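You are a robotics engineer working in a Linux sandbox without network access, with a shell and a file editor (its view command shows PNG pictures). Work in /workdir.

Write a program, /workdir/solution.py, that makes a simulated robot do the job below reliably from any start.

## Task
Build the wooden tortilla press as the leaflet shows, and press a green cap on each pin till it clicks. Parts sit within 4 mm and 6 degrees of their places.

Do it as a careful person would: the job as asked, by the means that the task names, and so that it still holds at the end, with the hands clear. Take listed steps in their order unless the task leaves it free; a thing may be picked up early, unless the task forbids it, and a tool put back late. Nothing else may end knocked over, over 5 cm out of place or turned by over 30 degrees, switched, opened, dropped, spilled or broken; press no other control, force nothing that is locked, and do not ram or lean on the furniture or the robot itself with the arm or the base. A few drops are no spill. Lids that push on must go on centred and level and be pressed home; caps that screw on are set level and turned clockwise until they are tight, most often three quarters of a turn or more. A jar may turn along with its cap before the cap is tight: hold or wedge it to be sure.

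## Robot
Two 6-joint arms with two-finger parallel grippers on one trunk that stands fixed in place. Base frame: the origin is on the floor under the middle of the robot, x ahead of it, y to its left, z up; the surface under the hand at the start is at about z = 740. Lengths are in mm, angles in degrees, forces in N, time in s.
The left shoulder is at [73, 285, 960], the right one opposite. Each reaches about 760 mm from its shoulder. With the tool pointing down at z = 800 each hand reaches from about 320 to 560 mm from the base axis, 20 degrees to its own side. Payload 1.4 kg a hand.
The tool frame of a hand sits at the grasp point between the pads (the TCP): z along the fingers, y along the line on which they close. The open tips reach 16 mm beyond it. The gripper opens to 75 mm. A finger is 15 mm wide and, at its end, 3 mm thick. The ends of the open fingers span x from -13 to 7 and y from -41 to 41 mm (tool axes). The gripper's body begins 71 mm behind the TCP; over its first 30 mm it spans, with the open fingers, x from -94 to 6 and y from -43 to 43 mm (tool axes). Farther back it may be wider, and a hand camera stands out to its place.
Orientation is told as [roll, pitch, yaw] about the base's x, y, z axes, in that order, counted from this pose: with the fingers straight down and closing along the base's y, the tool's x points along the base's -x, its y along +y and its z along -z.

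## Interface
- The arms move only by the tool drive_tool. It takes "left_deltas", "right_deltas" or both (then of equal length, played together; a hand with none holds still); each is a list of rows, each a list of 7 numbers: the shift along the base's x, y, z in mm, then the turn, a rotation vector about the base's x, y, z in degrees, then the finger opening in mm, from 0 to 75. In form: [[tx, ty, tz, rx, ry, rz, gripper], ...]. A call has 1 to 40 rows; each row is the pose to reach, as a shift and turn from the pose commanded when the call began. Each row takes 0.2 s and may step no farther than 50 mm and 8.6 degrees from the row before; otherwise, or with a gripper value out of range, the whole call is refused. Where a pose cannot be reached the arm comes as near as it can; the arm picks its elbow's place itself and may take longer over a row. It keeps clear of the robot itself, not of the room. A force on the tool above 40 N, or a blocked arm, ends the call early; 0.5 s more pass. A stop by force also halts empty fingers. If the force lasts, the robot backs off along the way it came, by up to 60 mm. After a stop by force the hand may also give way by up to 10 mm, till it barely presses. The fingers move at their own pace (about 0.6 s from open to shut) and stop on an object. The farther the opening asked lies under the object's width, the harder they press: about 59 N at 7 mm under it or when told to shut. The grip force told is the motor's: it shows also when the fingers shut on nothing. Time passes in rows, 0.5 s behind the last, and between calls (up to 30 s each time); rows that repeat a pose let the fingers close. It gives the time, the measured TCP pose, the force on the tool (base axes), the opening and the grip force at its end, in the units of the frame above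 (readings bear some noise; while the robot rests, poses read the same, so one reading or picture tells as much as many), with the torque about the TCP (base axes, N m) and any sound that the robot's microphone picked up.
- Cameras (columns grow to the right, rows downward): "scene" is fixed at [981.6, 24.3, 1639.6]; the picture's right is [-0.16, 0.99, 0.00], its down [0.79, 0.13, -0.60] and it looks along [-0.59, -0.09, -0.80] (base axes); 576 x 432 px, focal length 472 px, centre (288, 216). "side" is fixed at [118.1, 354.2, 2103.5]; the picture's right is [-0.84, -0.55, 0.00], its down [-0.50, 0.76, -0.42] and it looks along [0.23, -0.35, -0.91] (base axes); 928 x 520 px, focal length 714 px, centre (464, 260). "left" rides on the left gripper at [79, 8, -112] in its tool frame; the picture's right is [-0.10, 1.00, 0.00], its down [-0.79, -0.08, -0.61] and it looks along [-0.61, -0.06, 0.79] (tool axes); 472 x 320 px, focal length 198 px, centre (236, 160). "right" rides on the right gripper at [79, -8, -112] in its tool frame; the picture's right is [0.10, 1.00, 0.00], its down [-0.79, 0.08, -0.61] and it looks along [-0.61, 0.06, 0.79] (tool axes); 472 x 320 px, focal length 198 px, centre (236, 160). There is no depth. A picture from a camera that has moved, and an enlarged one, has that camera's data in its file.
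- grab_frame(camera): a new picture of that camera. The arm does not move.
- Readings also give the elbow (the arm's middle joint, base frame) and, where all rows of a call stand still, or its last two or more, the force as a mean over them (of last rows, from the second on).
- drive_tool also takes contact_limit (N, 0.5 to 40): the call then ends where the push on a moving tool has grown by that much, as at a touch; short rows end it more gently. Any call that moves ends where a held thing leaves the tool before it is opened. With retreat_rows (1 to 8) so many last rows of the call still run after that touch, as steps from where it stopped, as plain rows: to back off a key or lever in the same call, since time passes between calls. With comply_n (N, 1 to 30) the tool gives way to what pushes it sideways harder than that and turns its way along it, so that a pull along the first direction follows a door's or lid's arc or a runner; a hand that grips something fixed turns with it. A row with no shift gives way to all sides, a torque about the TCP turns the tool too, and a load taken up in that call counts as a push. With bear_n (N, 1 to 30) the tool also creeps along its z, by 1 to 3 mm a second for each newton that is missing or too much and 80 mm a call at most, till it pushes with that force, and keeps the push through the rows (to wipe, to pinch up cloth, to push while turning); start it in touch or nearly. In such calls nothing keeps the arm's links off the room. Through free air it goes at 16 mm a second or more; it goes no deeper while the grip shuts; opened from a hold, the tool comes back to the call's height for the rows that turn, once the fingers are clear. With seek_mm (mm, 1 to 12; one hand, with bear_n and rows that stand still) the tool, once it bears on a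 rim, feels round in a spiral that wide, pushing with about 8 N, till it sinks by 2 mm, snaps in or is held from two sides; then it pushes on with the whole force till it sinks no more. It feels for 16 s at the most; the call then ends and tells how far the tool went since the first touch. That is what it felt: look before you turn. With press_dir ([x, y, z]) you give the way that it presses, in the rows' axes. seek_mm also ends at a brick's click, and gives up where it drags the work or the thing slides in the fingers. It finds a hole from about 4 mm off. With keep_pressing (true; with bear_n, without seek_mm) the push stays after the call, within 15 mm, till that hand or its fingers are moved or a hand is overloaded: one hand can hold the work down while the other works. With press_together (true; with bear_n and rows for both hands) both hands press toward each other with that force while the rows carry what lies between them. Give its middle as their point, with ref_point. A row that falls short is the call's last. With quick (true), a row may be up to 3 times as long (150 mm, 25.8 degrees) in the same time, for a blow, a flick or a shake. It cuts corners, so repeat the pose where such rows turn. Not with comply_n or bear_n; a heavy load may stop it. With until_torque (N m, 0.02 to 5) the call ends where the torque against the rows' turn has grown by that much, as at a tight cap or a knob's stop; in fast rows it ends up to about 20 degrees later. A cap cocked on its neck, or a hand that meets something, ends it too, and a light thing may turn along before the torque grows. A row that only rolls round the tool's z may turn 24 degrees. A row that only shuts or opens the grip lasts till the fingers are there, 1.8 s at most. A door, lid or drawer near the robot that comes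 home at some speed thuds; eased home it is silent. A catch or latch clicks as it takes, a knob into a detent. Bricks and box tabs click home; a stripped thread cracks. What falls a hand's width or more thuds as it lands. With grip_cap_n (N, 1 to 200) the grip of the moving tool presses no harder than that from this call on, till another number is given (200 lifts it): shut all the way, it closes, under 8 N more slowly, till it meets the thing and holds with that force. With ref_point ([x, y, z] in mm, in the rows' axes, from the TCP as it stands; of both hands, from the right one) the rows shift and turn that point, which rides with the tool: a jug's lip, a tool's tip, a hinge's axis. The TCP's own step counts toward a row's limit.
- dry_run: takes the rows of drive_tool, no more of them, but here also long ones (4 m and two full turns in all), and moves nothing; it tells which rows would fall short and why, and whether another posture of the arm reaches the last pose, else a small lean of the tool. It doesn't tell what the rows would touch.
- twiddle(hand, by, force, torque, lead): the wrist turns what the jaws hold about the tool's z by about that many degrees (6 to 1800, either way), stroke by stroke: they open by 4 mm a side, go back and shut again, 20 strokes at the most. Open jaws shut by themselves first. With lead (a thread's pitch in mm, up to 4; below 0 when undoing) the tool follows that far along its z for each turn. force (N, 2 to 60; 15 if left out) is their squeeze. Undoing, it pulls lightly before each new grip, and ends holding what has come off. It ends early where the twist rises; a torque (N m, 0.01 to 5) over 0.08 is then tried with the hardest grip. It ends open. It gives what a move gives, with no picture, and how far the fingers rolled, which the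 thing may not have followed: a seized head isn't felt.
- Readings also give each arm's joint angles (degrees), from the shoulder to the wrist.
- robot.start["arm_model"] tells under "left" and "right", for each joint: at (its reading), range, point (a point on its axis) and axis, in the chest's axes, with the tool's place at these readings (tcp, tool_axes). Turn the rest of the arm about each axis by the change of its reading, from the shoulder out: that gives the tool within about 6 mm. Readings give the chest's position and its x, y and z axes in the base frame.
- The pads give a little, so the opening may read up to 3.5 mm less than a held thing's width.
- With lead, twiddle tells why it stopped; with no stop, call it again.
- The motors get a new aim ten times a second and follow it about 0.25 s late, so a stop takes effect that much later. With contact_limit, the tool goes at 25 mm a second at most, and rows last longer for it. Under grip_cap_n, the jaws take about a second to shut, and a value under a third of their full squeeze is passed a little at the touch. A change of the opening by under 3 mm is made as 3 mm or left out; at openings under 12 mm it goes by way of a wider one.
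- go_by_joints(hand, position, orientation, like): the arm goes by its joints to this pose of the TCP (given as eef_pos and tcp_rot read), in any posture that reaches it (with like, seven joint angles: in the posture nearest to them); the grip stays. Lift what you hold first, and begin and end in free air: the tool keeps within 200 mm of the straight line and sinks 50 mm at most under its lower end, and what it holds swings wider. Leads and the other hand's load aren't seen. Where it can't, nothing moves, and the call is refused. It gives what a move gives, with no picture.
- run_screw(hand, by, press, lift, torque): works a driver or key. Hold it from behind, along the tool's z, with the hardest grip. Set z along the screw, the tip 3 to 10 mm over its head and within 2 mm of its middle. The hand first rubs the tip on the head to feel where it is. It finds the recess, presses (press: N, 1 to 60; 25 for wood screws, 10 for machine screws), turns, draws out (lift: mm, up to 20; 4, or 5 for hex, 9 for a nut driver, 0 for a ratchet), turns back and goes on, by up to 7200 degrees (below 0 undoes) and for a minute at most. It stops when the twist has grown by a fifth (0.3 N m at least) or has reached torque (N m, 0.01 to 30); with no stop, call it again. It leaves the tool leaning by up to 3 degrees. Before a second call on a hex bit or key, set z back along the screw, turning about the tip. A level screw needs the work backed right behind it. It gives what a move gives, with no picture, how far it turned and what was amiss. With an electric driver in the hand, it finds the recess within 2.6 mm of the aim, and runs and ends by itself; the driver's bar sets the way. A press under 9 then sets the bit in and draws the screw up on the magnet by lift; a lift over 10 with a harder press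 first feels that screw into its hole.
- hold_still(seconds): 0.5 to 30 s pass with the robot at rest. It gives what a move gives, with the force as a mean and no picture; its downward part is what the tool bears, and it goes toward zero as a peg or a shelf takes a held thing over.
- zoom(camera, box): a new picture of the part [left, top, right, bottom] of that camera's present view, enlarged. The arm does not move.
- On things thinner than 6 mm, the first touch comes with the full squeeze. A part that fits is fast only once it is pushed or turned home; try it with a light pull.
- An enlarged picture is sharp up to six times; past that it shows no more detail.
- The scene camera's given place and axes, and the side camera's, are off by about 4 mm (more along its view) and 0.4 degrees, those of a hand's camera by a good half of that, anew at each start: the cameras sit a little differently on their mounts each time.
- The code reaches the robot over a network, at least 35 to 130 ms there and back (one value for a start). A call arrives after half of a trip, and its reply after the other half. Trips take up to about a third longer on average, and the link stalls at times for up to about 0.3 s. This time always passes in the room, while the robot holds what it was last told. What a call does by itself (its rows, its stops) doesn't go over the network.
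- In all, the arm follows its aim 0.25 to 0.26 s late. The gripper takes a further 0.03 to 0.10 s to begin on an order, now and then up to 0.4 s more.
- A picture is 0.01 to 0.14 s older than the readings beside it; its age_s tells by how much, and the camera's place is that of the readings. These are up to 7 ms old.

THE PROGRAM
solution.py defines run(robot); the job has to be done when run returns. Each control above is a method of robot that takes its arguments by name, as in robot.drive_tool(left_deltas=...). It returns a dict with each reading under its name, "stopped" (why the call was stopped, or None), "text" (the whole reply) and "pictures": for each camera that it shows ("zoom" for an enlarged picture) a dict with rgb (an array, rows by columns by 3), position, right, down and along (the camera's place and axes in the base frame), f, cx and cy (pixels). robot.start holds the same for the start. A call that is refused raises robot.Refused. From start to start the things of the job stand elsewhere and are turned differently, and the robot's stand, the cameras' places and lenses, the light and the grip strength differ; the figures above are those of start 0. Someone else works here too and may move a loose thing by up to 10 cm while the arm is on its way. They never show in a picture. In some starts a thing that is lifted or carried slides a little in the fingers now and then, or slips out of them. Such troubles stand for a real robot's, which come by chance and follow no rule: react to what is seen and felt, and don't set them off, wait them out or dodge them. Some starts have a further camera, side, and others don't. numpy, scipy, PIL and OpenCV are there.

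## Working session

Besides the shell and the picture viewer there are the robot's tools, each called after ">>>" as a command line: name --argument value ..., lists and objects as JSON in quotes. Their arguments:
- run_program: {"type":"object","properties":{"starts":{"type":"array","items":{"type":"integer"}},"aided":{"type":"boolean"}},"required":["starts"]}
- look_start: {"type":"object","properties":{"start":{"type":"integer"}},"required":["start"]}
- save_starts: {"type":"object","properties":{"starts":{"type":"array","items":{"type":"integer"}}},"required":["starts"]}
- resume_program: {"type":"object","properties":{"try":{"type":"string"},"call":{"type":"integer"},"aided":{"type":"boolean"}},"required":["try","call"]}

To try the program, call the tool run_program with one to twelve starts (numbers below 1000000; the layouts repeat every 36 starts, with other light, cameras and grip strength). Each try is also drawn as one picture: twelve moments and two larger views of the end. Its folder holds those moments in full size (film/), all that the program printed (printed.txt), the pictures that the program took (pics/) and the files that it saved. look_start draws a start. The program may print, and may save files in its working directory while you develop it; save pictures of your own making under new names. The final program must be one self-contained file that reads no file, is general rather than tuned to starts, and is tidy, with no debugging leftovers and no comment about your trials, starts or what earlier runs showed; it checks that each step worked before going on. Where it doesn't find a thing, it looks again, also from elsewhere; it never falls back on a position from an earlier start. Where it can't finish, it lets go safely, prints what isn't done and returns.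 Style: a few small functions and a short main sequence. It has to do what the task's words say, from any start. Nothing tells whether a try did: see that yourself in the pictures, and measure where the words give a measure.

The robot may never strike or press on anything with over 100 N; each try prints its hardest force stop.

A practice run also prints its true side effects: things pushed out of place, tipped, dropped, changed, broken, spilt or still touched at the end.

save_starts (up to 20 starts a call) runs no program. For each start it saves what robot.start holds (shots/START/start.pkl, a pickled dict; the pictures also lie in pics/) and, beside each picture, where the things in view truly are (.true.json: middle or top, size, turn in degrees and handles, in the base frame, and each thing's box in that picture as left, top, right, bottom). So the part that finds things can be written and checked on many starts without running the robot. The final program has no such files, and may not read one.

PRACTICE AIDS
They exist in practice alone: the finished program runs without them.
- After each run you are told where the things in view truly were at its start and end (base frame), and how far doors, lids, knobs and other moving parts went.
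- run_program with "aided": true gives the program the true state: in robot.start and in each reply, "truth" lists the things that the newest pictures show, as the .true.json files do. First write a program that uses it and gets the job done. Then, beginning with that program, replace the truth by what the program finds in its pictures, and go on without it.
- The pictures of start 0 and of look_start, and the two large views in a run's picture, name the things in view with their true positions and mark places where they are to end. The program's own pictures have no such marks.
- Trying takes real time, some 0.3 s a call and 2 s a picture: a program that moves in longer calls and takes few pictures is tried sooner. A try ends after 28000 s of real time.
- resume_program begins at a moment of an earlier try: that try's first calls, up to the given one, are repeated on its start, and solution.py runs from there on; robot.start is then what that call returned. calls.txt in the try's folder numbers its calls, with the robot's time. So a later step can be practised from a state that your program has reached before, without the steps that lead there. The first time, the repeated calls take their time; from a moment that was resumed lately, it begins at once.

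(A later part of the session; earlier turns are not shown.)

View /workdir/m.png

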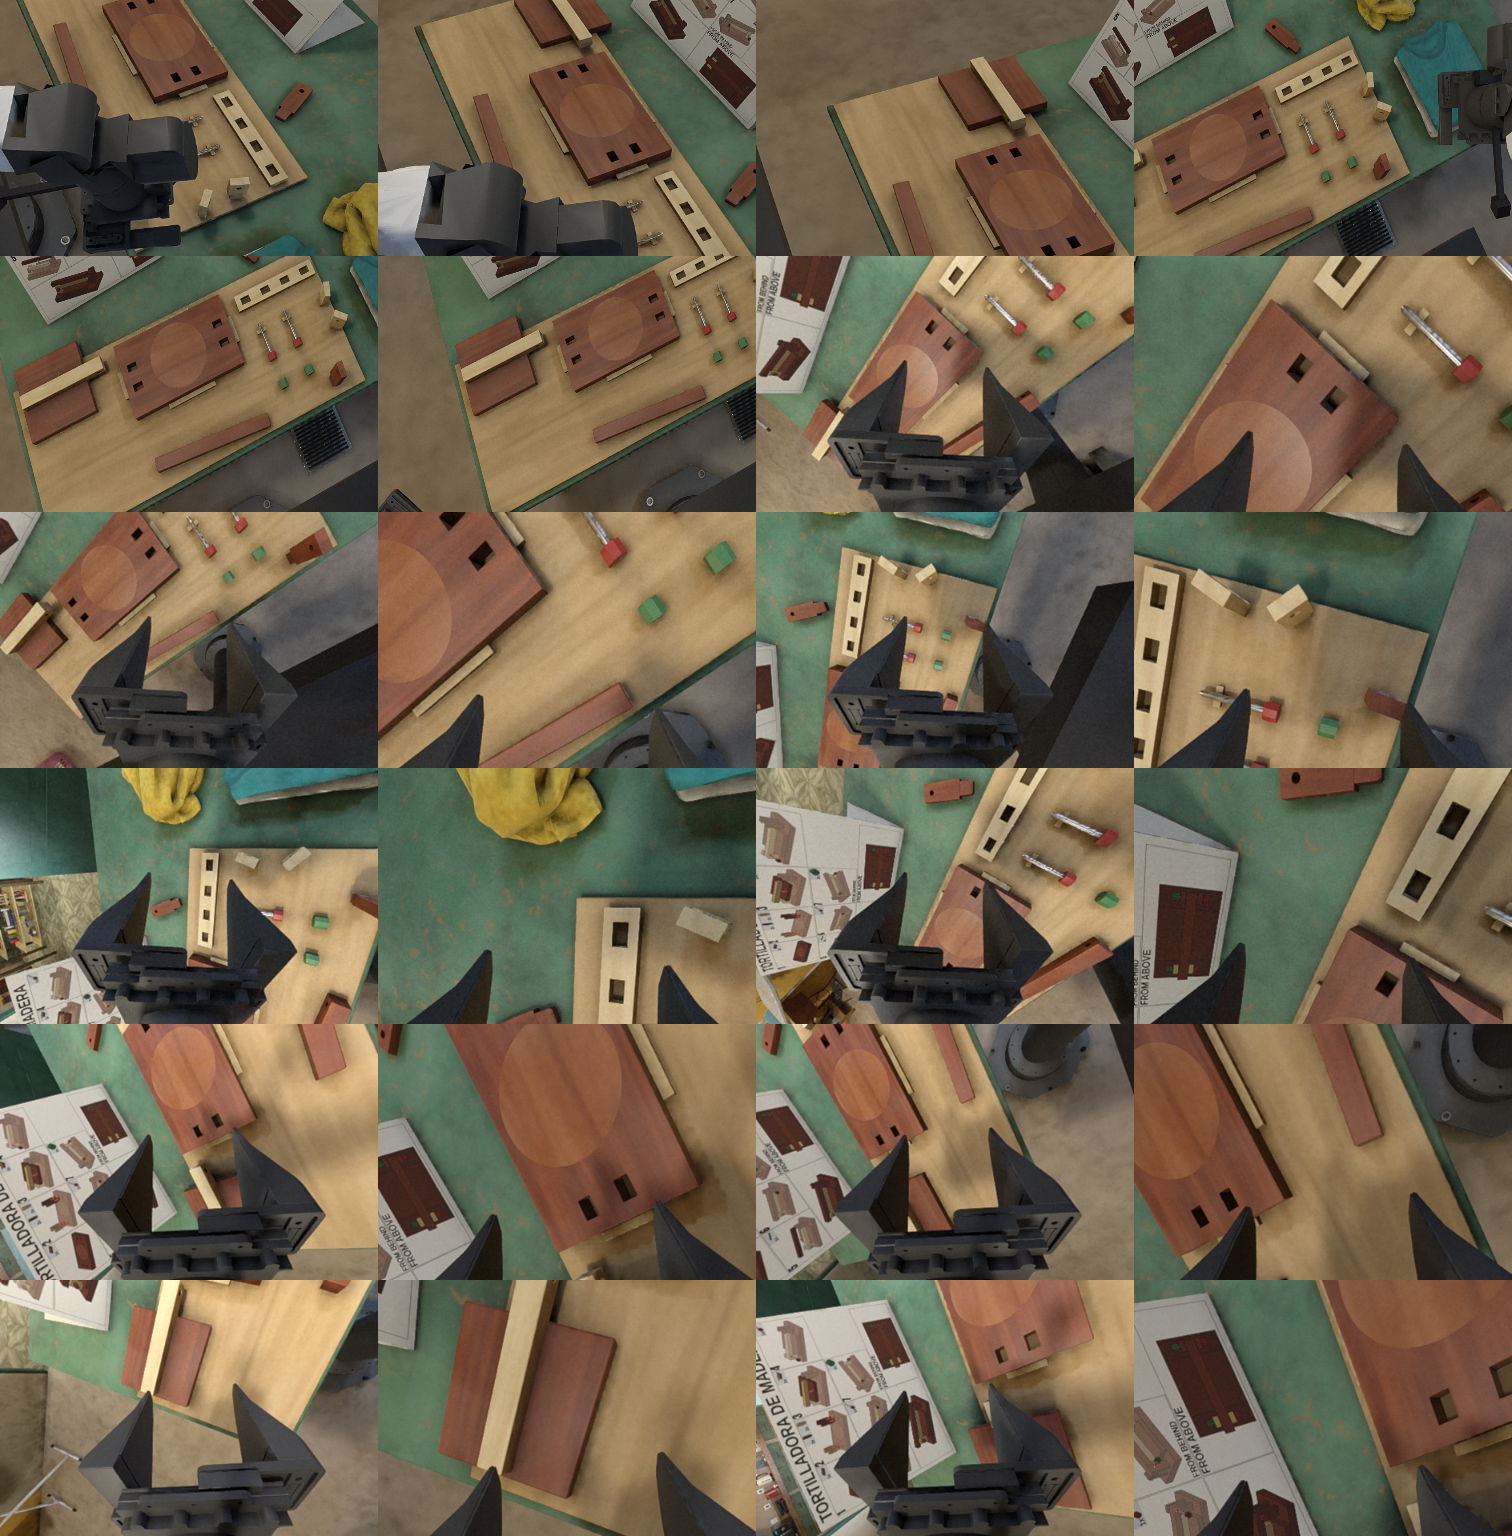

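```bash
cd /workdir; ls; wc -l lib/*.py; cat build.sh; cat lib/a_geometry.py lib/b_shapes.py
```

```text
__pycache__
an1.py
an2.py
an3.py
an4.py
an5.py
an6.py
an7.py
build.sh
cache
cal0.pkl
cal1.pkl
cal2.pkl
cal4.pkl
cal_test.py
cams0.pkl
devlog.py
dimfit.py
dims.py
dry.py
grip.py
kin0.py
lib
load.py
logtools.py
lst.py
m.png
m1.png
mkviews.py
mkworld.py
mont.py
pics
rect.py
runs
shots
showlog.py
solution.py
src
start0
t1.py
t10.py
t11.py
t2.py
t3.py
t4.py
t5.py
t6.py
t7.py
t8.py
t9.py
vis0.py
xa.py
xb.py
xc.py
xcommon.py
xd.py
   81 lib/a_geometry.py
   69 lib/b2_parts.py
  117 lib/b_shapes.py
  190 lib/c_vision.py
  156 lib/d_arm.py
   77 lib/e_rig.py
  110 lib/f_motion.py
   81 lib/g_look.py
  118 lib/h_find.py
   35 lib/i_survey.py
   85 lib/j_plan.py
 1119 total
#!/bin/bash
# usage: build.sh [extra files...]  -> solution.py
cd /workdir
cat lib/a_geometry.py lib/b_shapes.py lib/c_vision.py lib/b2_parts.py lib/d_arm.py lib/e_rig.py lib/f_motion.py lib/g_look.py $(ls lib/[h-y]_*.py 2>/dev/null) "$@" > solution.py
python3 -m py_compile solution.py && wc -l solution.py
"""Builds the wooden tortilla press: posts, lid, pin, lever, pin, caps.

The cameras match the edges of known shapes, which places the parts and calibrates the arms.
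Lengths are in mm and angles in degrees; a pose is a 4x4 matrix in the base frame.
"""
import dataclasses
import functools
import itertools

import cv2
import numpy as np
from numpy.linalg import inv, norm
from scipy.linalg import block_diag
from scipy.spatial.transform import Rotation

X, Y, Z = np.eye(3)
RAD = np.pi / 180
RANDOM = np.random.default_rng(0)


class Setback(Exception):
    """A step did not work out."""


# ---------------------------------------------------------------- geometry

def pose(shift=(0, 0, 0), turn=(0, 0, 0)):
    """Pose(s) from shift(s) and rotation vector(s)."""
    shift, turn = np.broadcast_arrays(np.asarray(shift, float), np.asarray(turn, float))
    T = np.zeros(shift.shape[:-1] + (4, 4))
    T[..., :3, :3] = Rotation.from_rotvec(turn.reshape(-1, 3) * RAD).as_matrix().reshape(shift.shape + (3,))
    T[..., :3, 3], T[..., 3, 3] = shift, 1
    return T


def spin(axis, angle):
    return pose(turn=np.multiply.outer(angle, axis))


def rotvec(T):
    R = T[..., :3, :3]
    return Rotation.from_matrix(R.reshape(-1, 3, 3)).as_rotvec().reshape(R.shape[:-1]) / RAD


def gap(A, B):
    """Shift and turn that lead from A to B, in A's axes."""
    D = inv(A) @ B
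    return np.concatenate([D[..., :3, 3], rotvec(D)], -1)


def nudge(T, step):
    return T @ pose(step[..., :3], step[..., 3:])


def carry(T, points):
    """Points (n, 3) as placed by the pose(s) T."""
    return np.asarray(points, float) @ T[..., :3, :3].swapaxes(-1, -2) + T[..., None, :3, 3]


def moved(T, shift):
    return pose(shift) @ T


def between(A, B, count):
    """Poses on the straight way from A to B, without A."""
    return nudge(A, np.outer(np.arange(1, count + 1) / count, gap(A, B)))


def unit(v):
    return v / np.maximum(norm(v, axis=-1, keepdims=True), 1e-9)


def spread(shift, turn):
    """Covariance of a pose from its deviations in shift and in turn."""
    return np.diag(np.r_[np.broadcast_to(shift, 3), np.broadcast_to(turn, 3)] ** 2.0)


def grid(*axes):
    return np.array(list(itertools.product(*axes)), float)


# ---------------------------------------------------------------- shapes

class Shape:
    """Boxes that fill a thing, and points along the edges that a camera sees of it."""

    def __init__(self, boxes, edges=(), step=1.5, pitch=14):
        self.boxes = np.array(boxes, float)
        rows = [np.zeros((0, 12))]
        for number, (a, b, outward, radius, opening) in enumerate(edges):
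            count = max(1, round(norm(b - a) / step))
            points = a + np.outer((np.arange(count) + .5) / count, b - a)
            rows.append(np.c_[points, np.tile(np.r_[unit(b - a), outward, radius, opening, number], (count, 1))])
        rows = np.vstack(rows)
        self.points, self.along, self.outward = rows[:, :3], rows[:, 3:6], rows[:, 6:9]
        self.radius, self.opening, self.edge = rows[:, 9], rows[:, 10], rows[:, 11].astype(int)
        self.flat = ~self.outward.any(1) & (self.radius == 0)
        self.core = self.boxes[0].mean(0) + np.ptp(self.boxes[0], axis=0) * grid(*[(-0.25, 0.25)] * 3)
        self.skin = np.unique(np.vstack([box_skin(*box, pitch) for box in self.boxes]), axis=0)
        self.middle, self.half = (self.skin.max(0) + self.skin.min(0)) / 2, np.ptp(self.skin, axis=0) / 2


def box_skin(low, high, pitch):
    points = grid(*(np.linspace(a, b, int(np.ceil((b - a) / pitch)) + 1) for a, b in zip(low, high)))
    return points[((points == low) | (points == high)).any(1)]


def prism(outline, axis, low, high, radius=0.0, ends=(0, 1)):
    """Rounded edges of a convex outline (counter-clockwise about the axis) drawn out from low to high."""
    up = np.eye(3)[axis]
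    corners = np.roll(np.c_[np.zeros(len(outline)), outline], axis, 1)
    normals = unit(np.cross(np.roll(corners, -1, 0) - corners, up))
    lines = [(c + low * up, c + high * up, m, n) for c, m, n in zip(corners, normals, np.roll(normals, 1, 0))]
    for end in ends:
        rim = corners + (low, high)[end] * up
        lines += [(a, b, n, (2 * end - 1) * up) for a, b, n in zip(rim, np.roll(rim, -1, 0), normals)]
    edges = []
    for a, b, m, n in lines:
        inset, trim = radius * (m + n) / (1 + m @ n), radius * unit(b - a)
        edges.append((a - inset + trim, b - inset - trim, unit(m + n), radius, norm(m - n) / 2))
    return edges


def rectangle(low, high):
    return np.array([low[:2], (high[0], low[1]), high[:2], (low[0], high[1])], float)


def block(low, high, radius=0.0, ends=(0, 1)):
    return prism(rectangle(low, high), 2, low[2], high[2], radius, ends)


def polygon(radius, sides):
    angles = (np.arange(sides) + .5) * 2 * np.pi / sides
    return radius * np.c_[np.cos(angles), np.sin(angles)]


def mark(outline, axis, centre):
    """A flat outline on a face: the rim of a hole, or a print."""
    corners = np.roll(np.c_[np.zeros(len(outline)), outline], axis, 1) + centre
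    return [(a, b, np.zeros(3), 0, 0) for a, b in zip(corners, np.roll(corners, -1, 0))]


def bore(half, y, z, radius=4.7):
    return [edge for x in (-half, half) for edge in mark(polygon(radius, 12), 0, (x, y, z))]


def rod(start, end, radius):
    return [(start * X, end * X, np.zeros(3), side * radius, 0) for side in (-1, 1)]


def stage_shape():
    """The work board with its rack, stops and pin rests, and the press bed on it."""
    bed, plank = ((-80, -140, 0), (80, 140, 28)), ((-230, -400, -12), (100, 400, 0))
    blocks = [((27, -390, 0), (63, -175, 13.8)), ((81, -60, 0), (91, 60, 9.6)), ((-91, -60, 0), (-81, 60, 9.6)),
              ((-30, 141, 0), (30, 151, 9.6)), ((-30, -151, 0), (30, -141, 9.6))]
    rests = [((-33, y - 10, 0), (-27, y + 10, 6)) for y in (-210, -280)]
    edges = block(*bed, 1) + block(*plank, 1) + [edge for box in blocks for edge in block(*box, 0.2, ends=[1])]
    edges += mark(polygon(68, 48), 2, (0, 0, 28))
    for x, y in grid((-21.8, 21.8), (-112, 112)):
        edges += mark(rectangle((-7.3, -11.3), (7.3, 11.3)), 2, (x, y, 28))
    for y in (-200, -255, -310, -365):
        edges += mark(rectangle((-7.8, -11.8), (7.8, 11.8)), 2, (45, y, 13.8))
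    return Shape([bed, plank] + blocks + rests, edges, 2)


def leaflet_shape():
    face = (-151, -210, -3), (151, 210, 0)
    return Shape([face], block(*face, ends=[1]), 4, 40)


def post_shape(height):
    top, shoulder = height / 2, 23.8 - height / 2
    body, tenon = ((-6.9, -15.85, shoulder), (6.9, 15.85, top)), ((-6.9, -10.75, -top), (6.9, 10.75, shoulder))
    flush = lambda edge: edge[0][2] < shoulder + 1 and abs(edge[0][1] - edge[1][1]) > 20
    edges = [edge for edge in block(*body, 0.7) if not flush(edge)] + block(*tenon, 0.7, ends=[0])
    return Shape([body, tenon], edges + bore(6.9, 0, top - 17.5))


def lid_shape():
    plate, batten = ((-80, -80, 0), (80, 80, 21.5)), ((-13.9, -72, 21.5), (13.9, 126.7, 46))
    return Shape([plate, batten], block(*plate, 3) + block(*batten, 0.5) + bore(13.9, 112, 33.6))


def lever_shape():
    box = (-14, -138.5, -12), (14, 138.5, 12)
    return Shape([box], block(*box, 2.2) + bore(14, -123.5, 0))


def pin_shape():
    edges = prism(polygon(10.9, 8), 0, -44, -28, 0.8) + rod(-27, 39, 3.85) + mark(polygon(2.2, 8), 0, (44, 0, 0))
    return Shape([((-44, -9, -9), (-28, 9, 9)), ((-28, -3.5, -3.5), (44, 3.5, 3.5))], edges, 1)


def cap_shape():
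    edges = prism(polygon(10.9, 8), 0, -9.3, 9.3, 0.6) + mark(polygon(4.4, 12), 0, (-9.3, 0, 0))
    return Shape([((-9.3, -9, -9), (9.3, 9, 9))], edges, 1)
```

```bash
cd /workdir; cat lib/c_vision.py lib/b2_parts.py
```

```text
# ---------------------------------------------------------------- measuring in pictures

class Body:
    """A thing or a camera with its pose and that pose's covariance; a held thing rides on a hand's camera."""

    def __init__(self, name, shape=None, local=None, cov=None):
        self.name, self.shape, self.local, self.cov, self.parent = name, shape, local, cov, None

    @property
    def T(self):
        return self.local if self.parent is None else self.parent.T @ self.local

    def attach(self, parent):
        T = self.T
        self.parent, self.local = parent, T if parent is None else inv(parent.T) @ T


class View:
    """A picture, with the camera that took it and the solids that hid things from it then."""

    def __init__(self, picture, camera, blockers=()):
        self.camera, self.blockers, self.rgb = camera, list(blockers), picture['rgb']
        self.f, self.centre = picture['f'], np.array([picture['cx'], picture['cy']])
        self.size = np.array(self.rgb.shape[1::-1])
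        self.image = cv2.GaussianBlur(self.rgb.astype(np.float32), (0, 0), 0.7)

    def project(self, points):
        x, y, z = (inv(self.camera.T)[:3, :3] @ points.T).astype(np.float32) + np.float32(inv(self.camera.T)[:3, 3:])
        depth = np.maximum(z, 1)
        return np.array([self.f * x / depth + self.centre[0], self.f * y / depth + self.centre[1]]).T, depth

    def holds(self, pixels, depth, border=5):
        (u, v), (width, height) = pixels.T, self.size - border
        return (u > border) & (v > border) & (u < width) & (v < height) & (depth > 20)


def first_hit(eye, points, bodies, shrink=0.0):
    """For each ray from the eye, at which share of the way to its point it first meets one of the bodies."""
    share, ways = np.full(len(points), np.inf), unit(points - eye)
    for body in bodies:
        T = inv(body.T)
        start = T[:3, :3] @ eye + T[:3, 3]
        towards = (body.shape.middle - start) @ T[:3, :3]
        rays = np.flatnonzero((ways @ towards) ** 2 > towards @ towards - body.shape.half @ body.shape.half)
        if len(rays):
            slowness = 1 / (T[:3, :3] @ (points[rays] - eye).T + 1e-9)
            boxes = body.shape.boxes + np.array([[shrink], [-shrink]]) - start
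            a, b = (boxes[:, k].T[..., None] * slowness[:, None] for k in (0, 1))
            near, far = functools.reduce(np.maximum, np.minimum(a, b)), functools.reduce(np.minimum, np.maximum(a, b))
            share[rays] = np.minimum(share[rays], np.where((near < far) & (near > 0), near, np.inf).min(0))
    return share


def outline(view, body, chosen=slice(None)):
    """Where the body's rounded edges show: world points, pixels, depths, normals in the picture, blur in mm."""
    shape, T, camera = body.shape, body.T, view.camera.T
    points = carry(T, shape.points[chosen])
    along, outward = shape.along[chosen] @ T[:3, :3].T, shape.outward[chosen] @ T[:3, :3].T
    across = np.cross(along, unit(points - camera[:3, 3]))
    slant = norm(across, axis=1)
    across = unit(across)
    facing = np.sum(outward * np.cross(along, across), 1)
    crease = facing > shape.opening[chosen] + 1e-6
    side = np.where(np.sum(across * outward, 1, keepdims=True) < 0, -across, across)
    points = points + np.where(crease[:, None], outward, side) * shape.radius[chosen, None]
    shows = (facing >= -shape.opening[chosen]) & (slant > 0.2)
    return points, *view.project(points), unit(across @ camera[:3, :2]), crease * shape.radius[chosen] / 2, shows


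def visible_edges(view, body, solids, spacing=5):
    """Numbers of the body's edge points that the view shows, a few pixels apart."""
    points, pixels, depth, _, _, shows = outline(view, body)
    chosen = np.flatnonzero(shows & view.holds(pixels, depth))
    cell = (pixels[chosen] // spacing).astype(int) @ (1, 1000) + body.shape.edge[chosen] * 1000000
    chosen = chosen[np.unique(cell, return_index=True)[1]]
    return chosen[first_hit(view.camera.T[:3, 3], points[chosen], solids + view.blockers, 0.7) > 1]


def edge_peaks(view, pixels, normals, reach, most=6):
    """Offsets and strengths of the clearest changes of colour across each expected edge."""
    offsets = np.arange(-reach - 1, reach + 1.1, 0.5)
    line = pixels[:, None] + offsets[:, None] * normals[:, None] - 0.5
    beside = (normals[:, ::-1] * (-1.5, 1.5))[:, None]
    colours = sum(cv2.remap(view.image, np.float32(line + k * beside), None, cv2.INTER_LINEAR,
                            borderMode=cv2.BORDER_REPLICATE) for k in (-1, 0, 1)) / 3
    change = (colours[:, 2:] - colours[:, :-2]) / (cv2.blur(colours, (13, 1))[:, 1:-1] + 12)
    grey = change.mean(-1)
    strength = np.sqrt(grey ** 2 + 3 * ((change - grey[..., None]) ** 2).sum(-1))
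    before, here, after = strength[:, :-2], strength[:, 1:-1], strength[:, 2:]
    peak = np.where((here > before) & (here >= after) & (here > 0.025), here, 0)
    where = offsets[2:-2] + np.clip((before - after) / np.minimum(before - 2 * here + after, -1e-9), -2, 2) / 4
    best = np.argsort(-peak, 1)[:, :most]
    peak = np.take_along_axis(peak, best, 1)
    return np.take_along_axis(where, best, 1), peak / (peak + 0.12)


def measure(view, body, solids, free, prior, doubt):
    """The body's edge points in a view: how they move with the free poses, and where edges lie near them."""
    chosen = visible_edges(view, body, solids)
    if not len(chosen):
        return None
    points, pixels, depth, normals, blur, _ = outline(view, body, chosen)
    pull = np.c_[normals, -np.sum((pixels - view.centre) * normals, 1) / view.f] * (view.f / depth)[:, None]
    pull = pull @ view.camera.T[:3, :3].T
    slopes = np.zeros((len(chosen), len(free), 6))
    for mover, sign in ((body, 1), (body.parent, 1), (view.camera, -1)):
        if mover in free:
            R, origin = mover.T[:3, :3], mover.T[:3, 3]
            slopes[:, free.index(mover)] += sign * np.c_[pull @ R, np.cross(points - origin, pull) @ R * RAD]
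    slopes = slopes.reshape(len(chosen), -1)
    noise = np.hypot(0.6, (0.15 + blur) * view.f / depth)
    width = np.sqrt(np.sum(slopes @ prior * slopes, 1))
    offsets, strengths = edge_peaks(view, pixels, normals, int(np.clip(2.5 * np.median(np.hypot(noise, doubt * width)) + 1, 3, 40)))
    edge = body.shape.edge[chosen]
    weight = 1 / (1 + np.bincount(edge)[edge] / 6)
    return slopes, offsets, strengths, noise, width, weight, body.shape.flat[chosen]


def fit(views, bodies, free, solids=None, doubts=(1, 0.3, 0.05)):
    """Adjusts the free poses till the bodies' edges lie on those in the views.

    Returns, for each view and body, how well each edge point agrees with the picture and whether it is a flat mark.
    """
    prior, starts = block_diag(*[b.cov for b in free]), [b.local for b in free]
    state = np.zeros(len(prior))
    for doubt in doubts:
        found = {(v, b): m for v in views for b in bodies
                 if (m := measure(v, b, solids or bodies, free, prior, doubt))}
        if not found:
            return {}
        slopes, offsets, strengths, noise, width, weight, flat = map(np.concatenate, zip(*found.values()))
        step = np.zeros(len(prior))
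        for share in np.linspace(doubt, doubt * 0.3, 8):
            sigma = np.hypot(noise, share * width)
            votes = strengths * np.exp(-0.5 * ((offsets - (slopes @ step)[:, None]) / sigma[:, None]) ** 2)
            votes /= votes.sum(1, keepdims=True) + 0.08
            agreed = votes.sum(1)
            trust = weight / np.hypot(noise, share * width / 3) ** 2
            information = (slopes.T * (agreed * trust)) @ slopes + inv(prior)
            step = np.linalg.solve(information, slopes.T @ (trust * (votes * offsets).sum(1)) - inv(prior) @ state)
        state += step
        for body, start, change in zip(free, starts, state.reshape(-1, 6)):
            body.local = nudge(start, change)
    for k, body in enumerate(free):
        body.cov = inv(information)[6 * k:6 * k + 6, 6 * k:6 * k + 6]
    pieces = np.split(np.c_[agreed, flat], np.cumsum([len(m[0]) for m in found.values()])[:-1])
    return dict(zip(found, pieces))


def agreement(found, body, marks_only=False):
    """The share of the body's expected edges that the pictures bear out, and their number."""
    agreed, flat = np.vstack([np.zeros((0, 2))] + [piece for key, piece in found.items() if key[1] is body]).T
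    agreed = agreed[flat >= marks_only]
    return agreed.sum() / (len(agreed) + 1e-3), len(agreed)


# ---------------------------------------------------------------- searching in pictures

def edge_maps(view, normals, blur, mask=1):
    """For each direction across an edge, how clearly such an edge passes near each pixel."""
    logs = np.log(view.image + 12)
    grey = logs.mean(-1, keepdims=True)
    logs = np.dstack([grey, (logs - grey) * 1.7])
    dx, dy = cv2.Sobel(logs, -1, 1, 0) / 4, cv2.Sobel(logs, -1, 0, 1) / 4
    xx, xy, yy = (np.einsum('ijk,ijk->ij', a, b) * mask for a, b in ((dx, dx), (dx, dy), (dy, dy)))
    maps = []
    for u, v in normals:
        lead = np.maximum((xx - yy) * (u * u - v * v) + 4 * xy * u * v, 0) / (u * u + v * v + 1e-6) / np.sqrt(xx + yy + 1e-6)
        clear = cv2.dilate(np.float32(lead / (lead + 0.1)), np.ones((2 * int(blur - 0.3) + 1,) * 2))
        maps.append(cv2.GaussianBlur(clear, (0, 0), 0.7 * blur))
    return maps


def swivel(view, bodies):
    """Turns the view's camera, within its doubt, to where the bodies' edges agree best with the picture."""
    found = [outline(view, body, visible_edges(view, body, bodies, 12)) for body in bodies]
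    points, normals = (np.vstack([f[k] for f in found]) for k in (0, 3))
    if len(points) < 20:
        return
    local = carry(inv(view.camera.T), points)
    span = 2.5 * np.sqrt(np.diag(view.camera.cov)[3:] + np.diag(view.camera.cov)[:3].max() / (np.median(local[:, 2]) * RAD) ** 2)
    pitch = 2.5 / view.f / RAD
    turns = grid(*(np.arange(-np.ceil(s / p), np.ceil(s / p) + 1) * p for s, p in zip(span, (pitch, pitch, 2.5 * pitch))))
    seen = np.float32(local) @ np.float32(pose(turn=turns)[:, :3, :3])
    pixels = np.clip(view.f * seen[..., :2] / seen[..., 2:] + view.centre, 0, view.size - 1).astype(int)
    direction = np.round(np.arctan2(normals[:, 1], normals[:, 0]) * 8 / np.pi).astype(int) % 8
    scores = np.array(edge_maps(view, spin(Z, np.arange(8) * 22.5)[:, :2, 0], 2))[direction, pixels[..., 1], pixels[..., 0]].mean(1)
    view.camera.local = view.camera.local @ pose(turn=turns[scores.argmax()])


# ---------------------------------------------------------------- the parts

LIGHT, DARK = ((0.18, 0.09), (-0.34, 0.12)), ((0.46, 0.13), (-0.3, 0.17))
RED, GREEN, WHITE = ((0.78, 0.18), (-0.09, 0.11)), ((-0.34, 0.09), (-0.36, 0.1)), ((0.07, 0.12), (-0.1, 0.12))


class Part(Body):
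    """A loose thing, with its hue, the ways it can rest and be gripped, and its weight in N."""

    def __init__(self, name, shape, hue, rests, grips=(), weight=0):
        super().__init__(name, shape)
        self.hue, self.weight, self.seat = hue, weight, None
        self.grips, self.widths, self.costs = (np.array([grip[k] for grip in grips]) for k in range(3))
        radius = norm(shape.skin, axis=1).max()
        self.grain = 4 if radius < 200 else 8
        self.yaw_step = min(20, 2.2 * self.grain / radius / RAD)
        self.rests = grounded(shape, pose(turn=rests))
        leans = [spin(axis, angle) @ T for T in self.rests for axis in (X, Y) for angle in (-25, 25)]
        self.leans = grounded(shape, np.array(leans))


def grounded(shape, poses):
    return moved(poses, -carry(poses, shape.skin)[..., 2].min(-1)[:, None] * Z)


def grips(closing, width, points, tilts, depths):
    """Tool poses in a part's frame that come down on it; a positive tilt leans the hand toward its camera."""
    found = []
    for sign, point, tilt, depth in itertools.product((1, -1), points, tilts, depths):
        upright = pose(point, rotvec(np.array([np.cross(sign * closing, -Z), sign * closing, -Z]).T))
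        found.append((upright @ spin(Y, -tilt) @ pose((3, 0, -depth)), width, ((tilt - 10) / 50) ** 2 + depth / 20))
    return found


def make_post(name, height, hue):
    sideways = [*range(-135, -40, 15), *range(45, 136, 15)]
    ways = [grip for closing, width in ((X, 14), (Y, 32)) for grip in
            grips(closing, width, [(0, 0, height / 2 - 14)], range(-60, 61, 10), [3])
            + grips(closing, width, [(0, 0, height / 2 - 22)], sideways, [8, 17])]
    return Part(name, post_shape(height), hue, [0 * X, 90 * X, -90 * X, 90 * Y, -90 * Y], ways, height / 350)


def make_lid():
    return Part('lid', lid_shape(), DARK, [0 * X], grips(X, 28, [(0, 4, 35)], range(-30, 51, 10), [8]), 4.0)


def all_round(ways, axis, step):
    return [(S @ T, *rest) for S in spin(axis, np.arange(0, 360, step)) for T, *rest in ways]


def make_lever():
    ways = grips(X, 28, [(0, y, 1) for y in (0, -30, 30)], range(-30, 46, 15), [8])
    return Part('lever', lever_shape(), DARK, [0 * X, 90 * Y], all_round(ways, Y, 180), 1.3)


def make_pin():
    ways = grips(Y, 20, [(-38, 0, 0)], range(-10, 51, 10), [9])
    return Part('pin', pin_shape(), RED, [0 * X], all_round(ways, X, 45), 0.35)


def make_cap():
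    ways = grips(Y, 20, [(5, 0, 0)], range(-45, 46, 15), [9])
    return Part('cap', cap_shape(), GREEN, [0 * X, 90 * Y, -90 * Y], all_round(ways, X, 45), 0.1)


def make_leaflet():
    return Part('leaflet', leaflet_shape(), WHITE, [-60 * Y])
```

```bash
cd /workdir; cat lib/d_arm.py lib/e_rig.py lib/f_motion.py
```

```text
# ---------------------------------------------------------------- the arms

LOWER = np.array([-148, -88, 2, -88, 2, -118.])
UPPER = np.array([173, 118, 175, 88, 178, 118.])
FRICTION = np.array([0.25, 1.1, 0.75, 0.65, 0.55, 0.55])  # degrees by which a joint trails its aim
STIFFNESS = np.array([80, 80, 80, 10, 10, 10]) * 1000 * RAD  # N mm for each degree
WRIST_TO_TOOL = pose((44, 0, 166.3))
LINK_SHAPES = {1: Shape([((-45, -50, -40), (45, 50, 305))], pitch=40), 2: Shape([((-100, -45, -35), (35, 45, 280))], pitch=40),
               3: Shape([((-70, -38, 35), (70, 38, 108)), ((-35, -45, -35), (35, 45, 40))], pitch=25),
               6: Shape([((-14, -14, -126), (78, 14, -108)), ((76, -20, -130), (105, 20, -100))])}
OFFSET, DRIFT, SAG, PLAY, BASE, MOUNT = (slice(k, k + 6) for k in range(0, 36, 6))
DOUBTS = np.r_[1, 1, 1, 3, 3, 3, [0.08] * 6, 0.1, 0.2, 0.2, 0.5, 0.5, 0.5, [0.08] * 6,
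               10, 10, 5, 0.7, 0.7, 0.7, 2.5, 2.5, 2.5, 0.3, 0.3, 0.3]


@functools.cache
def gripper_shape(width):
    boxes = [((-96, -52, -86), (9, 52, -58)), ((-92, -30, -140), (-14, 30, -86))]
    for back, front in itertools.pairwise((-58, -46, -37, -28, -20, -12, -6, 0, 6, 12, 17)):
        heel = np.interp(back, (-51, -37, -22, 0, 16), (-93, -55, -40, -20, -7))
        thickness = np.interp(back, (-55, 0, 16), (27, 7, 3))
        boxes += [((heel, y, back), (7, y + thickness, front)) for y in (width / 2, -width / 2 - thickness)]
    return Shape(boxes)


def weight_torques(q):
    """Roughly what the arm's own weight asks of each joint, in N m."""
    upper, fore, hand = np.moveaxis(np.cumsum(q[..., 1:4], -1) * RAD, -1, 0)
    side = (q[..., 4] - 90) * RAD
    wrist = (1.07 + 0.55 * np.cos(side)) * np.sin(hand)
    elbow = wrist + 4.9 * np.sin(fore) - 1.4 * np.cos(fore)
    return np.stack([0 * side, elbow + 8.5 * np.sin(upper), elbow, wrist, 0.55 * np.cos(hand) * np.sin(side), 0 * side], -1)


def picture_pose(picture):
    axes = np.array([picture['right'], picture['down'], picture['along']]).T
    return pose(picture['position'], rotvec(axes))


def leverage(T, frame, shift=np.zeros(3), turn=np.zeros(3)):
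    """How the pose T moves, in its own axes, when a frame that carries it shifts and turns in that frame's axes."""
    D = inv(T) @ frame
    shift, turn = D[:3, :3] @ shift, D[:3, :3] @ turn
    return np.r_[shift + np.cross(D[:3, 3], turn) * RAD, turn]


class Arm:
    """One arm: its kinematics, and a running estimate of how far it truly is from what its motors read."""

    def __init__(self, name, start):
        self.name, self.sign = name, 1 if name == 'right' else -1
        self.stand = pose((60, -300 * self.sign, 960))
        self.axes = (self.sign * Z, Y, Y, Y, self.sign * X, self.sign * Z)
        self.errors, self.cov = np.zeros(36), np.diag(DOUBTS ** 2)
        self.mount = inv(self.told_pose(start)) @ picture_pose(start['pictures'][name])
        self.camera = Body(name)
        self.q = np.delete(start[name + '_joint angles'], 2)
        self.lean, self.grip, self.held = np.zeros(6), 75.0, None
        self.read(start)
        self.aim = self.q

    def told_pose(self, reply):
        T = pose(reply[self.name + '_eef_pos'])
        T[:3, :3] = Rotation.from_euler('xyz', reply[self.name + '_tcp_rot'], degrees=True).as_matrix() * (-1, 1, -1)
        return T

    def frames(self, q, stand):
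        """The frames of the six joints and of the tool."""
        shifts = ((0, 0, 0), (20, 0, 0), (0, 0, 264), (-60, 0, 245), (0, 0, 74), (0, 0, 0))
        angles = np.moveaxis(q - (0, 0, 0, 0, 90, 0), -1, 0)
        steps = [pose(shift, np.multiply.outer(angle, axis)) for shift, angle, axis in zip(shifts, angles, self.axes)]
        return list(itertools.accumulate([stand, *steps, WRIST_TO_TOOL], np.matmul))[1:]

    def ideal_tool(self, q):
        return self.frames(q, self.stand)[-1]

    def bend(self, q):
        """True joint angles less the read ones."""
        e = self.errors
        return e[OFFSET] + e[DRIFT] + e[SAG] * weight_torques(q) + e[PLAY] * self.lean

    def true_frames(self, q):
        return self.frames(q + self.bend(q), nudge(self.stand, self.errors[BASE]))

    def jacobian(self, frames, T):
        return np.array([leverage(T, frame, turn=axis) for frame, axis in zip(frames, self.axes)]).T

    def solve(self, T):
        """Joint readings at which the tool truly stands at the pose(s) T; NaN where it cannot."""
        W = inv(nudge(self.stand, self.errors[BASE])) @ T @ inv(WRIST_TO_TOOL)
        x, y, z = np.moveaxis(W[..., :3, 3], -1, 0)
        swing = np.arctan2(y, x)
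        M = spin(Z, -swing / RAD) @ W
        pitch = np.arctan2(M[..., 0, 2], M[..., 2, 2]) % (2 * np.pi)
        out, up, forearm = np.hypot(x, y) - 20 - 74 * np.sin(pitch), z - 74 * np.cos(pitch), np.hypot(60, 245)
        cosine = (out ** 2 + up ** 2 - 264 ** 2 - forearm ** 2) / (2 * 264 * forearm)
        fold = np.arccos(np.clip(cosine, -1, 1))
        shoulder = np.arctan2(out, up) - np.arctan2(forearm * np.sin(fold), 264 + forearm * cosine)
        elbow = fold + np.arctan2(60, 245)
        q = np.stack([self.sign * swing, shoulder, elbow, pitch - shoulder - elbow,
                      np.pi / 2 - self.sign * np.arcsin(np.clip(M[..., 1, 2], -1, 1)),
                      self.sign * np.arctan2(M[..., 1, 0], M[..., 1, 1])], -1) / RAD
        return np.where(np.abs(cosine)[..., None] < 1, q - self.bend(q), np.nan)

    def read(self, reply):
        """Takes in a reply's readings; the tool's read pose refines the rounded joint angles."""
        q = np.delete(reply[self.name + '_joint angles'], 2)
        frames = self.frames(q, self.stand)
        rows = np.vstack([np.eye(6), self.jacobian(frames, frames[-1]) * np.repeat([[0.4], [1]], 3, 0)])
        miss = gap(frames[-1], self.told_pose(reply)) * np.repeat([0.4, 1], 3)
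        q = q + np.linalg.lstsq(rows, np.r_[np.zeros(6), miss], rcond=None)[0]
        keep = np.ones(36)
        keep[DRIFT] = np.exp(-norm(q - self.q) / 25)
        self.errors, self.cov = self.errors * keep, self.cov * np.outer(keep, keep) + np.diag(DOUBTS ** 2 * (1 - keep ** 2))
        self.lean = np.where(np.abs(q - self.q) > 0.15, np.sign(q - self.q), self.lean)
        self.q, self.width = q, reply[self.name + '_width']
        self.predict()

    def predict(self):
        frames = self.true_frames(self.q)
        self.tool = frames[-1]
        self.expected = self.camera.local = nudge(self.tool @ self.mount, self.errors[MOUNT])
        J, stand = self.jacobian(frames, self.expected), nudge(self.stand, self.errors[BASE])
        base = np.array([leverage(self.expected, stand, unit6[:3], unit6[3:]) for unit6 in np.eye(6)]).T
        self.slopes = np.hstack([J, J, J * weight_torques(self.q), J * self.lean, base, np.eye(6)])
        self.camera.cov = self.slopes @ self.cov @ self.slopes.T + spread(0.1, 0.02)

    def learn(self):
        """Passes what the pictures told of the camera's pose on to the estimate of the errors."""
        before = self.slopes @ self.cov @ self.slopes.T + spread(0.1, 0.02)
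        gain = self.cov @ self.slopes.T @ inv(before)
        self.errors = self.errors + gain @ gap(self.expected, self.camera.local)
        self.cov = self.cov - gain @ (before - self.camera.cov) @ gain.T
        self.predict()

    def solids(self, q=None, width=None):
        """The gripper and the links, at one posture or at many."""
        frames = self.true_frames(self.q if q is None else q)
        hand = Body(self.name, gripper_shape(round(self.width if width is None else width)), frames[-1])
        return [hand] + [Body(self.name, shape, frames[k]) for k, shape in LINK_SHAPES.items()]

    def give(self, q, force, tip):
        """How far beyond q the soft joints must aim to push with a force at the tip, and to bear the load."""
        frames = self.true_frames(q)
        loads = [(force, frames[-1] @ tip)]
        if self.held:
            loads.append((self.held.weight * Z, frames[-1] @ self.grasp()))
        torques = sum(np.stack([np.sum(np.cross(T[..., :3, 3] - frame[..., :3, 3], push) * (frame[..., :3, :3] @ axis), -1)
                                for frame, axis in zip(frames, self.axes)], -1) for push, T in loads)
        return torques / STIFFNESS

    def grasp(self):
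        """The held part's pose in the tool's frame."""
        return inv(self.tool) @ self.held.T


# ---------------------------------------------------------------- driving and looking

class Rig:
    """The robot with its two arms, its fixed cameras, and the things that it knows of."""

    def __init__(self, robot):
        self.robot, self.heard = robot, ''
        self.left, self.right = self.arms = [Arm(name, robot.start) for name in ('left', 'right')]
        self.lenses = robot.start['pictures']
        self.fixed = [Body(name, None, picture_pose(picture), spread(4, 0.4))
                      for name, picture in self.lenses.items() if name not in ('left', 'right')]
        self.stage, self.parts, self.furniture = Part('stage', stage_shape(), DARK, [0 * X]), [], []

    def other(self, arm):
        return self.left if arm is self.right else self.right

    def placed(self):
        return [part for part in self.parts if part.local is not None]

    def things(self):
        return self.furniture + [self.stage] + self.placed()

    def obstacles(self, arm):
        return [thing for thing in self.things() if thing is not arm.held] + self.other(arm).solids()

    def take(self, reply):
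        self.heard += reply['text']
        for arm in self.arms:
            arm.read(reply)
        return reply

    def drive(self, paths, **options):
        """Plays lists of joint aims, one for each arm that is to move."""
        length = max(map(len, paths.values()))
        paths = {arm: np.array([arm.aim, *path] + [path[-1]] * (length - len(path))) for arm, path in paths.items()}
        splits = np.ceil(np.max([stride(arm, path, 46, 8) for arm, path in paths.items()], 0) + 1e-6)
        marks = np.concatenate([k + np.arange(1, n + 1) / n for k, n in enumerate(splits)])
        for first in range(0, len(marks), 40):
            rows = {}
            for arm, path in paths.items():
                aims = np.array([np.interp(marks[first:first + 40], range(length + 1), joint) for joint in path.T]).T
                start, poses = arm.ideal_tool(arm.aim), arm.ideal_tool(aims)
                rows[arm.name + '_deltas'] = np.c_[poses[:, :3, 3] - start[:3, 3], rotvec(poses @ inv(start)),
                                                   np.full(len(aims), arm.grip)].tolist()
                arm.aim = aims[-1]
            reply = self.take(self.robot.drive_tool(**rows, **options))
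        return reply

    def blockers(self, camera):
        return [body for arm in self.arms for body in arm.solids()[:1 if arm.camera is camera else None]]

    def snap(self, camera, point=None, span=None):
        """A view from the camera; with a span, enlarged to show about that many mm around the point."""
        blockers = self.blockers(camera)
        if span is None:
            return View(self.robot.grab_frame(camera=camera.name)['pictures'][camera.name], camera, blockers)
        whole = View(self.lenses[camera.name], camera)
        (pixel,), (depth,) = whole.project(point[None])
        half = whole.size / 2 * np.clip(span * whole.f / depth / whole.size[1], 1 / 6, 1)
        pixel = np.clip(pixel, half, whole.size - half)
        box = np.round(np.r_[pixel - half, pixel + half]).tolist()
        return View(self.robot.zoom(camera=camera.name, box=box)['pictures']['zoom'], camera, blockers)


def stride(arm, postures, shift, turn):
    """How many times that shift or turn the tool moves from each posture to the next."""
    poses = arm.ideal_tool(postures)
    moves = gap(poses[:-1], poses[1:])
    return np.maximum(norm(moves[:, :3], axis=1) / shift, norm(moves[:, 3:], axis=1) / turn)


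def steps(arm, start, end, shift=35, turn=7):
    """Postures from start to end, at most that many mm and degrees apart."""
    count = int(8 * stride(arm, np.linspace(start, end, 9), shift, turn).max()) + 1
    return list(np.linspace(start, end, count + 1)[1:])


# ---------------------------------------------------------------- moving

PARKED = np.array([-25, -10, 100, 70, 90, 0.])
STILL, HERE = np.zeros(3), np.eye(4)


def clearance(movers, obstacles, most=30.0):
    """The least distance between the movers, at each of their many poses, and the obstacles."""
    least = np.full(len(movers[0].local), most)
    for mover in movers:
        skin, middle, half = mover.shape.skin, mover.shape.middle, mover.shape.half
        for body in obstacles:
            local = inv(body.T) @ mover.local
            centres, extents = carry(local, [middle])[:, 0], np.abs(local[:, :3, :3]) @ half
            for low, high in body.shape.boxes:
                near = np.maximum(low - centres - extents, centres - extents - high).max(1) < least
                if near.any():
                    points = np.float32(local[near, :3, :3]) @ np.float32(skin.T) + np.float32(local[near, :3, 3:])
                    apart = np.maximum(np.float32(low)[:, None] - points, points - np.float32(high)[:, None])
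                    least[near] = np.minimum(least[near], apart.max(1).min(1))
    return least


def strain(q):
    """How near postures are to the joints' limits and to a stretched elbow; infinite if too near."""
    room = np.nan_to_num(np.minimum(q - LOWER - (0, 0, 20, 0, 0, 0), UPPER - q))
    return np.where(room.min(-1) > 6, np.exp(np.minimum(6 - room, 0) / 10).sum(-1), np.inf)


def room_along(rig, arm, postures):
    movers = arm.solids(postures, max(arm.width, arm.grip))
    if arm.held:
        movers.append(Body('load', arm.held.shape, movers[0].local @ arm.grasp()))
    return clearance(movers, rig.obstacles(arm))


def route(rig, arm, goal):
    """Joint aims that take the arm to the goal, well clear of everything."""
    ends = np.array([arm.q, goal])
    end_room, end_places = room_along(rig, arm, ends), arm.ideal_tool(ends)[:, :3, 3]
    for attempt in range(80):
        vias = ends + attempt ** 0.5 * (RANDOM.normal(0, 2, (2, 6)) * (attempt > 3) + (0, -7, 0, 5, 0, 0))
        stops = [arm.q, *vias[:2 * (attempt > 0)], goal]
        if np.isinf(strain(vias)).any() and attempt:
            continue
        path = np.array([q for a, b in itertools.pairwise(stops) for q in steps(arm, a, b, 15, 4)])
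        away = norm(arm.ideal_tool(path)[:, None, :3, 3] - end_places, axis=-1)
        if (room_along(rig, arm, path) >= np.minimum((end_room - 3 + 0.15 * away).min(1), 25 - attempt / 6)).all():
            return [q for a, b in itertools.pairwise(stops) for q in steps(arm, a, b)]
    raise Setback(f'no free way for the {arm.name} arm')


def travel(rig, arm, goal):
    """Goes round all obstacles to a posture, and eases into it."""
    if np.isnan(goal).any():
        raise Setback(f'out of the {arm.name} arm\'s reach')
    path = np.array([arm.q, *route(rig, arm, goal)])
    last = np.linspace(path[-2], goal, 11)[[5, 8, 9, 10]]
    play(rig, arm, np.vstack([path[1:-1], last]))


def aims_for(arm, postures, force=STILL, tip=HERE):
    """Aims that make the joints pass through the postures in spite of friction and load."""
    ahead = postures[np.minimum(np.arange(len(postures)) + 1, len(postures) - 1)]
    behind = np.vstack([arm.q, arm.q, postures])[:len(postures)]
    drag = np.clip((ahead - behind) / 0.12, -1, 1) * FRICTION
    return np.clip(postures + drag + arm.give(postures, force, tip), LOWER + 3, UPPER - 3)


def play(rig, arm, postures, force=STILL, tip=HERE):
    if np.isnan(postures).any():
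        raise Setback(f'out of the {arm.name} arm\'s reach')
    return rig.drive({arm: aims_for(arm, postures, force, tip)})


def glide(rig, arm, target, tip=HERE, force=STILL, pace=5.0):
    """Moves the tip (a frame riding on the tool) straight to the target, by about pace mm a row."""
    start = arm.tool @ tip
    way = gap(start, target)
    count = int(max(norm(way[:3]), 3 * norm(way[3:])) / pace) + 2
    shares = np.r_[0.02, np.arange(1, count) / (count - 0.6), 1]
    return play(rig, arm, arm.solve(nudge(start, np.outer(shares, way)) @ inv(tip)), force, tip)


def settle(rig, arm, target, tip=HERE, within=(1, 1, 1), tries=6):
    """Creeps up on the target till the tip is within the bounds; the fine wrist joints make up for the sticky big ones."""
    weights = np.r_[1 / np.array(within), 1, 1, 1]
    for _ in range(tries):
        here = arm.tool @ tip
        miss = gap(here, target)
        if np.abs(miss * weights).max() < 1:
            return True
        slopes = arm.jacobian(arm.true_frames(arm.q), here) * weights[:, None]
        for used in ([3, 4, 5], [0, 3, 4, 5], [0, 2, 3, 4, 5], [0, 1, 3, 4, 5], range(6)):
            change = np.zeros(6)
            change[used] = np.linalg.lstsq(slopes[:, used], miss * weights, rcond=None)[0]
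            if np.abs(miss * weights - slopes @ change).max() < 0.7:
                break
        load, way = arm.give(arm.q, STILL, tip), np.sign(change)
        lag = way * np.maximum(0.7 * FRICTION, way * (arm.aim - load - arm.q))
        aim = np.where(np.abs(change) > 0.06, arm.q + load + lag + change, arm.aim)
        rig.drive({arm: np.linspace(arm.aim, np.clip(aim, LOWER + 3, UPPER - 3), 4)[1:]})
    return np.abs(gap(arm.tool @ tip, target) * weights).max() < 1


def set_grip(rig, arm, opening, rows=4):
    arm.grip = float(opening)
    rig.drive({arm: [arm.aim] * rows})
```

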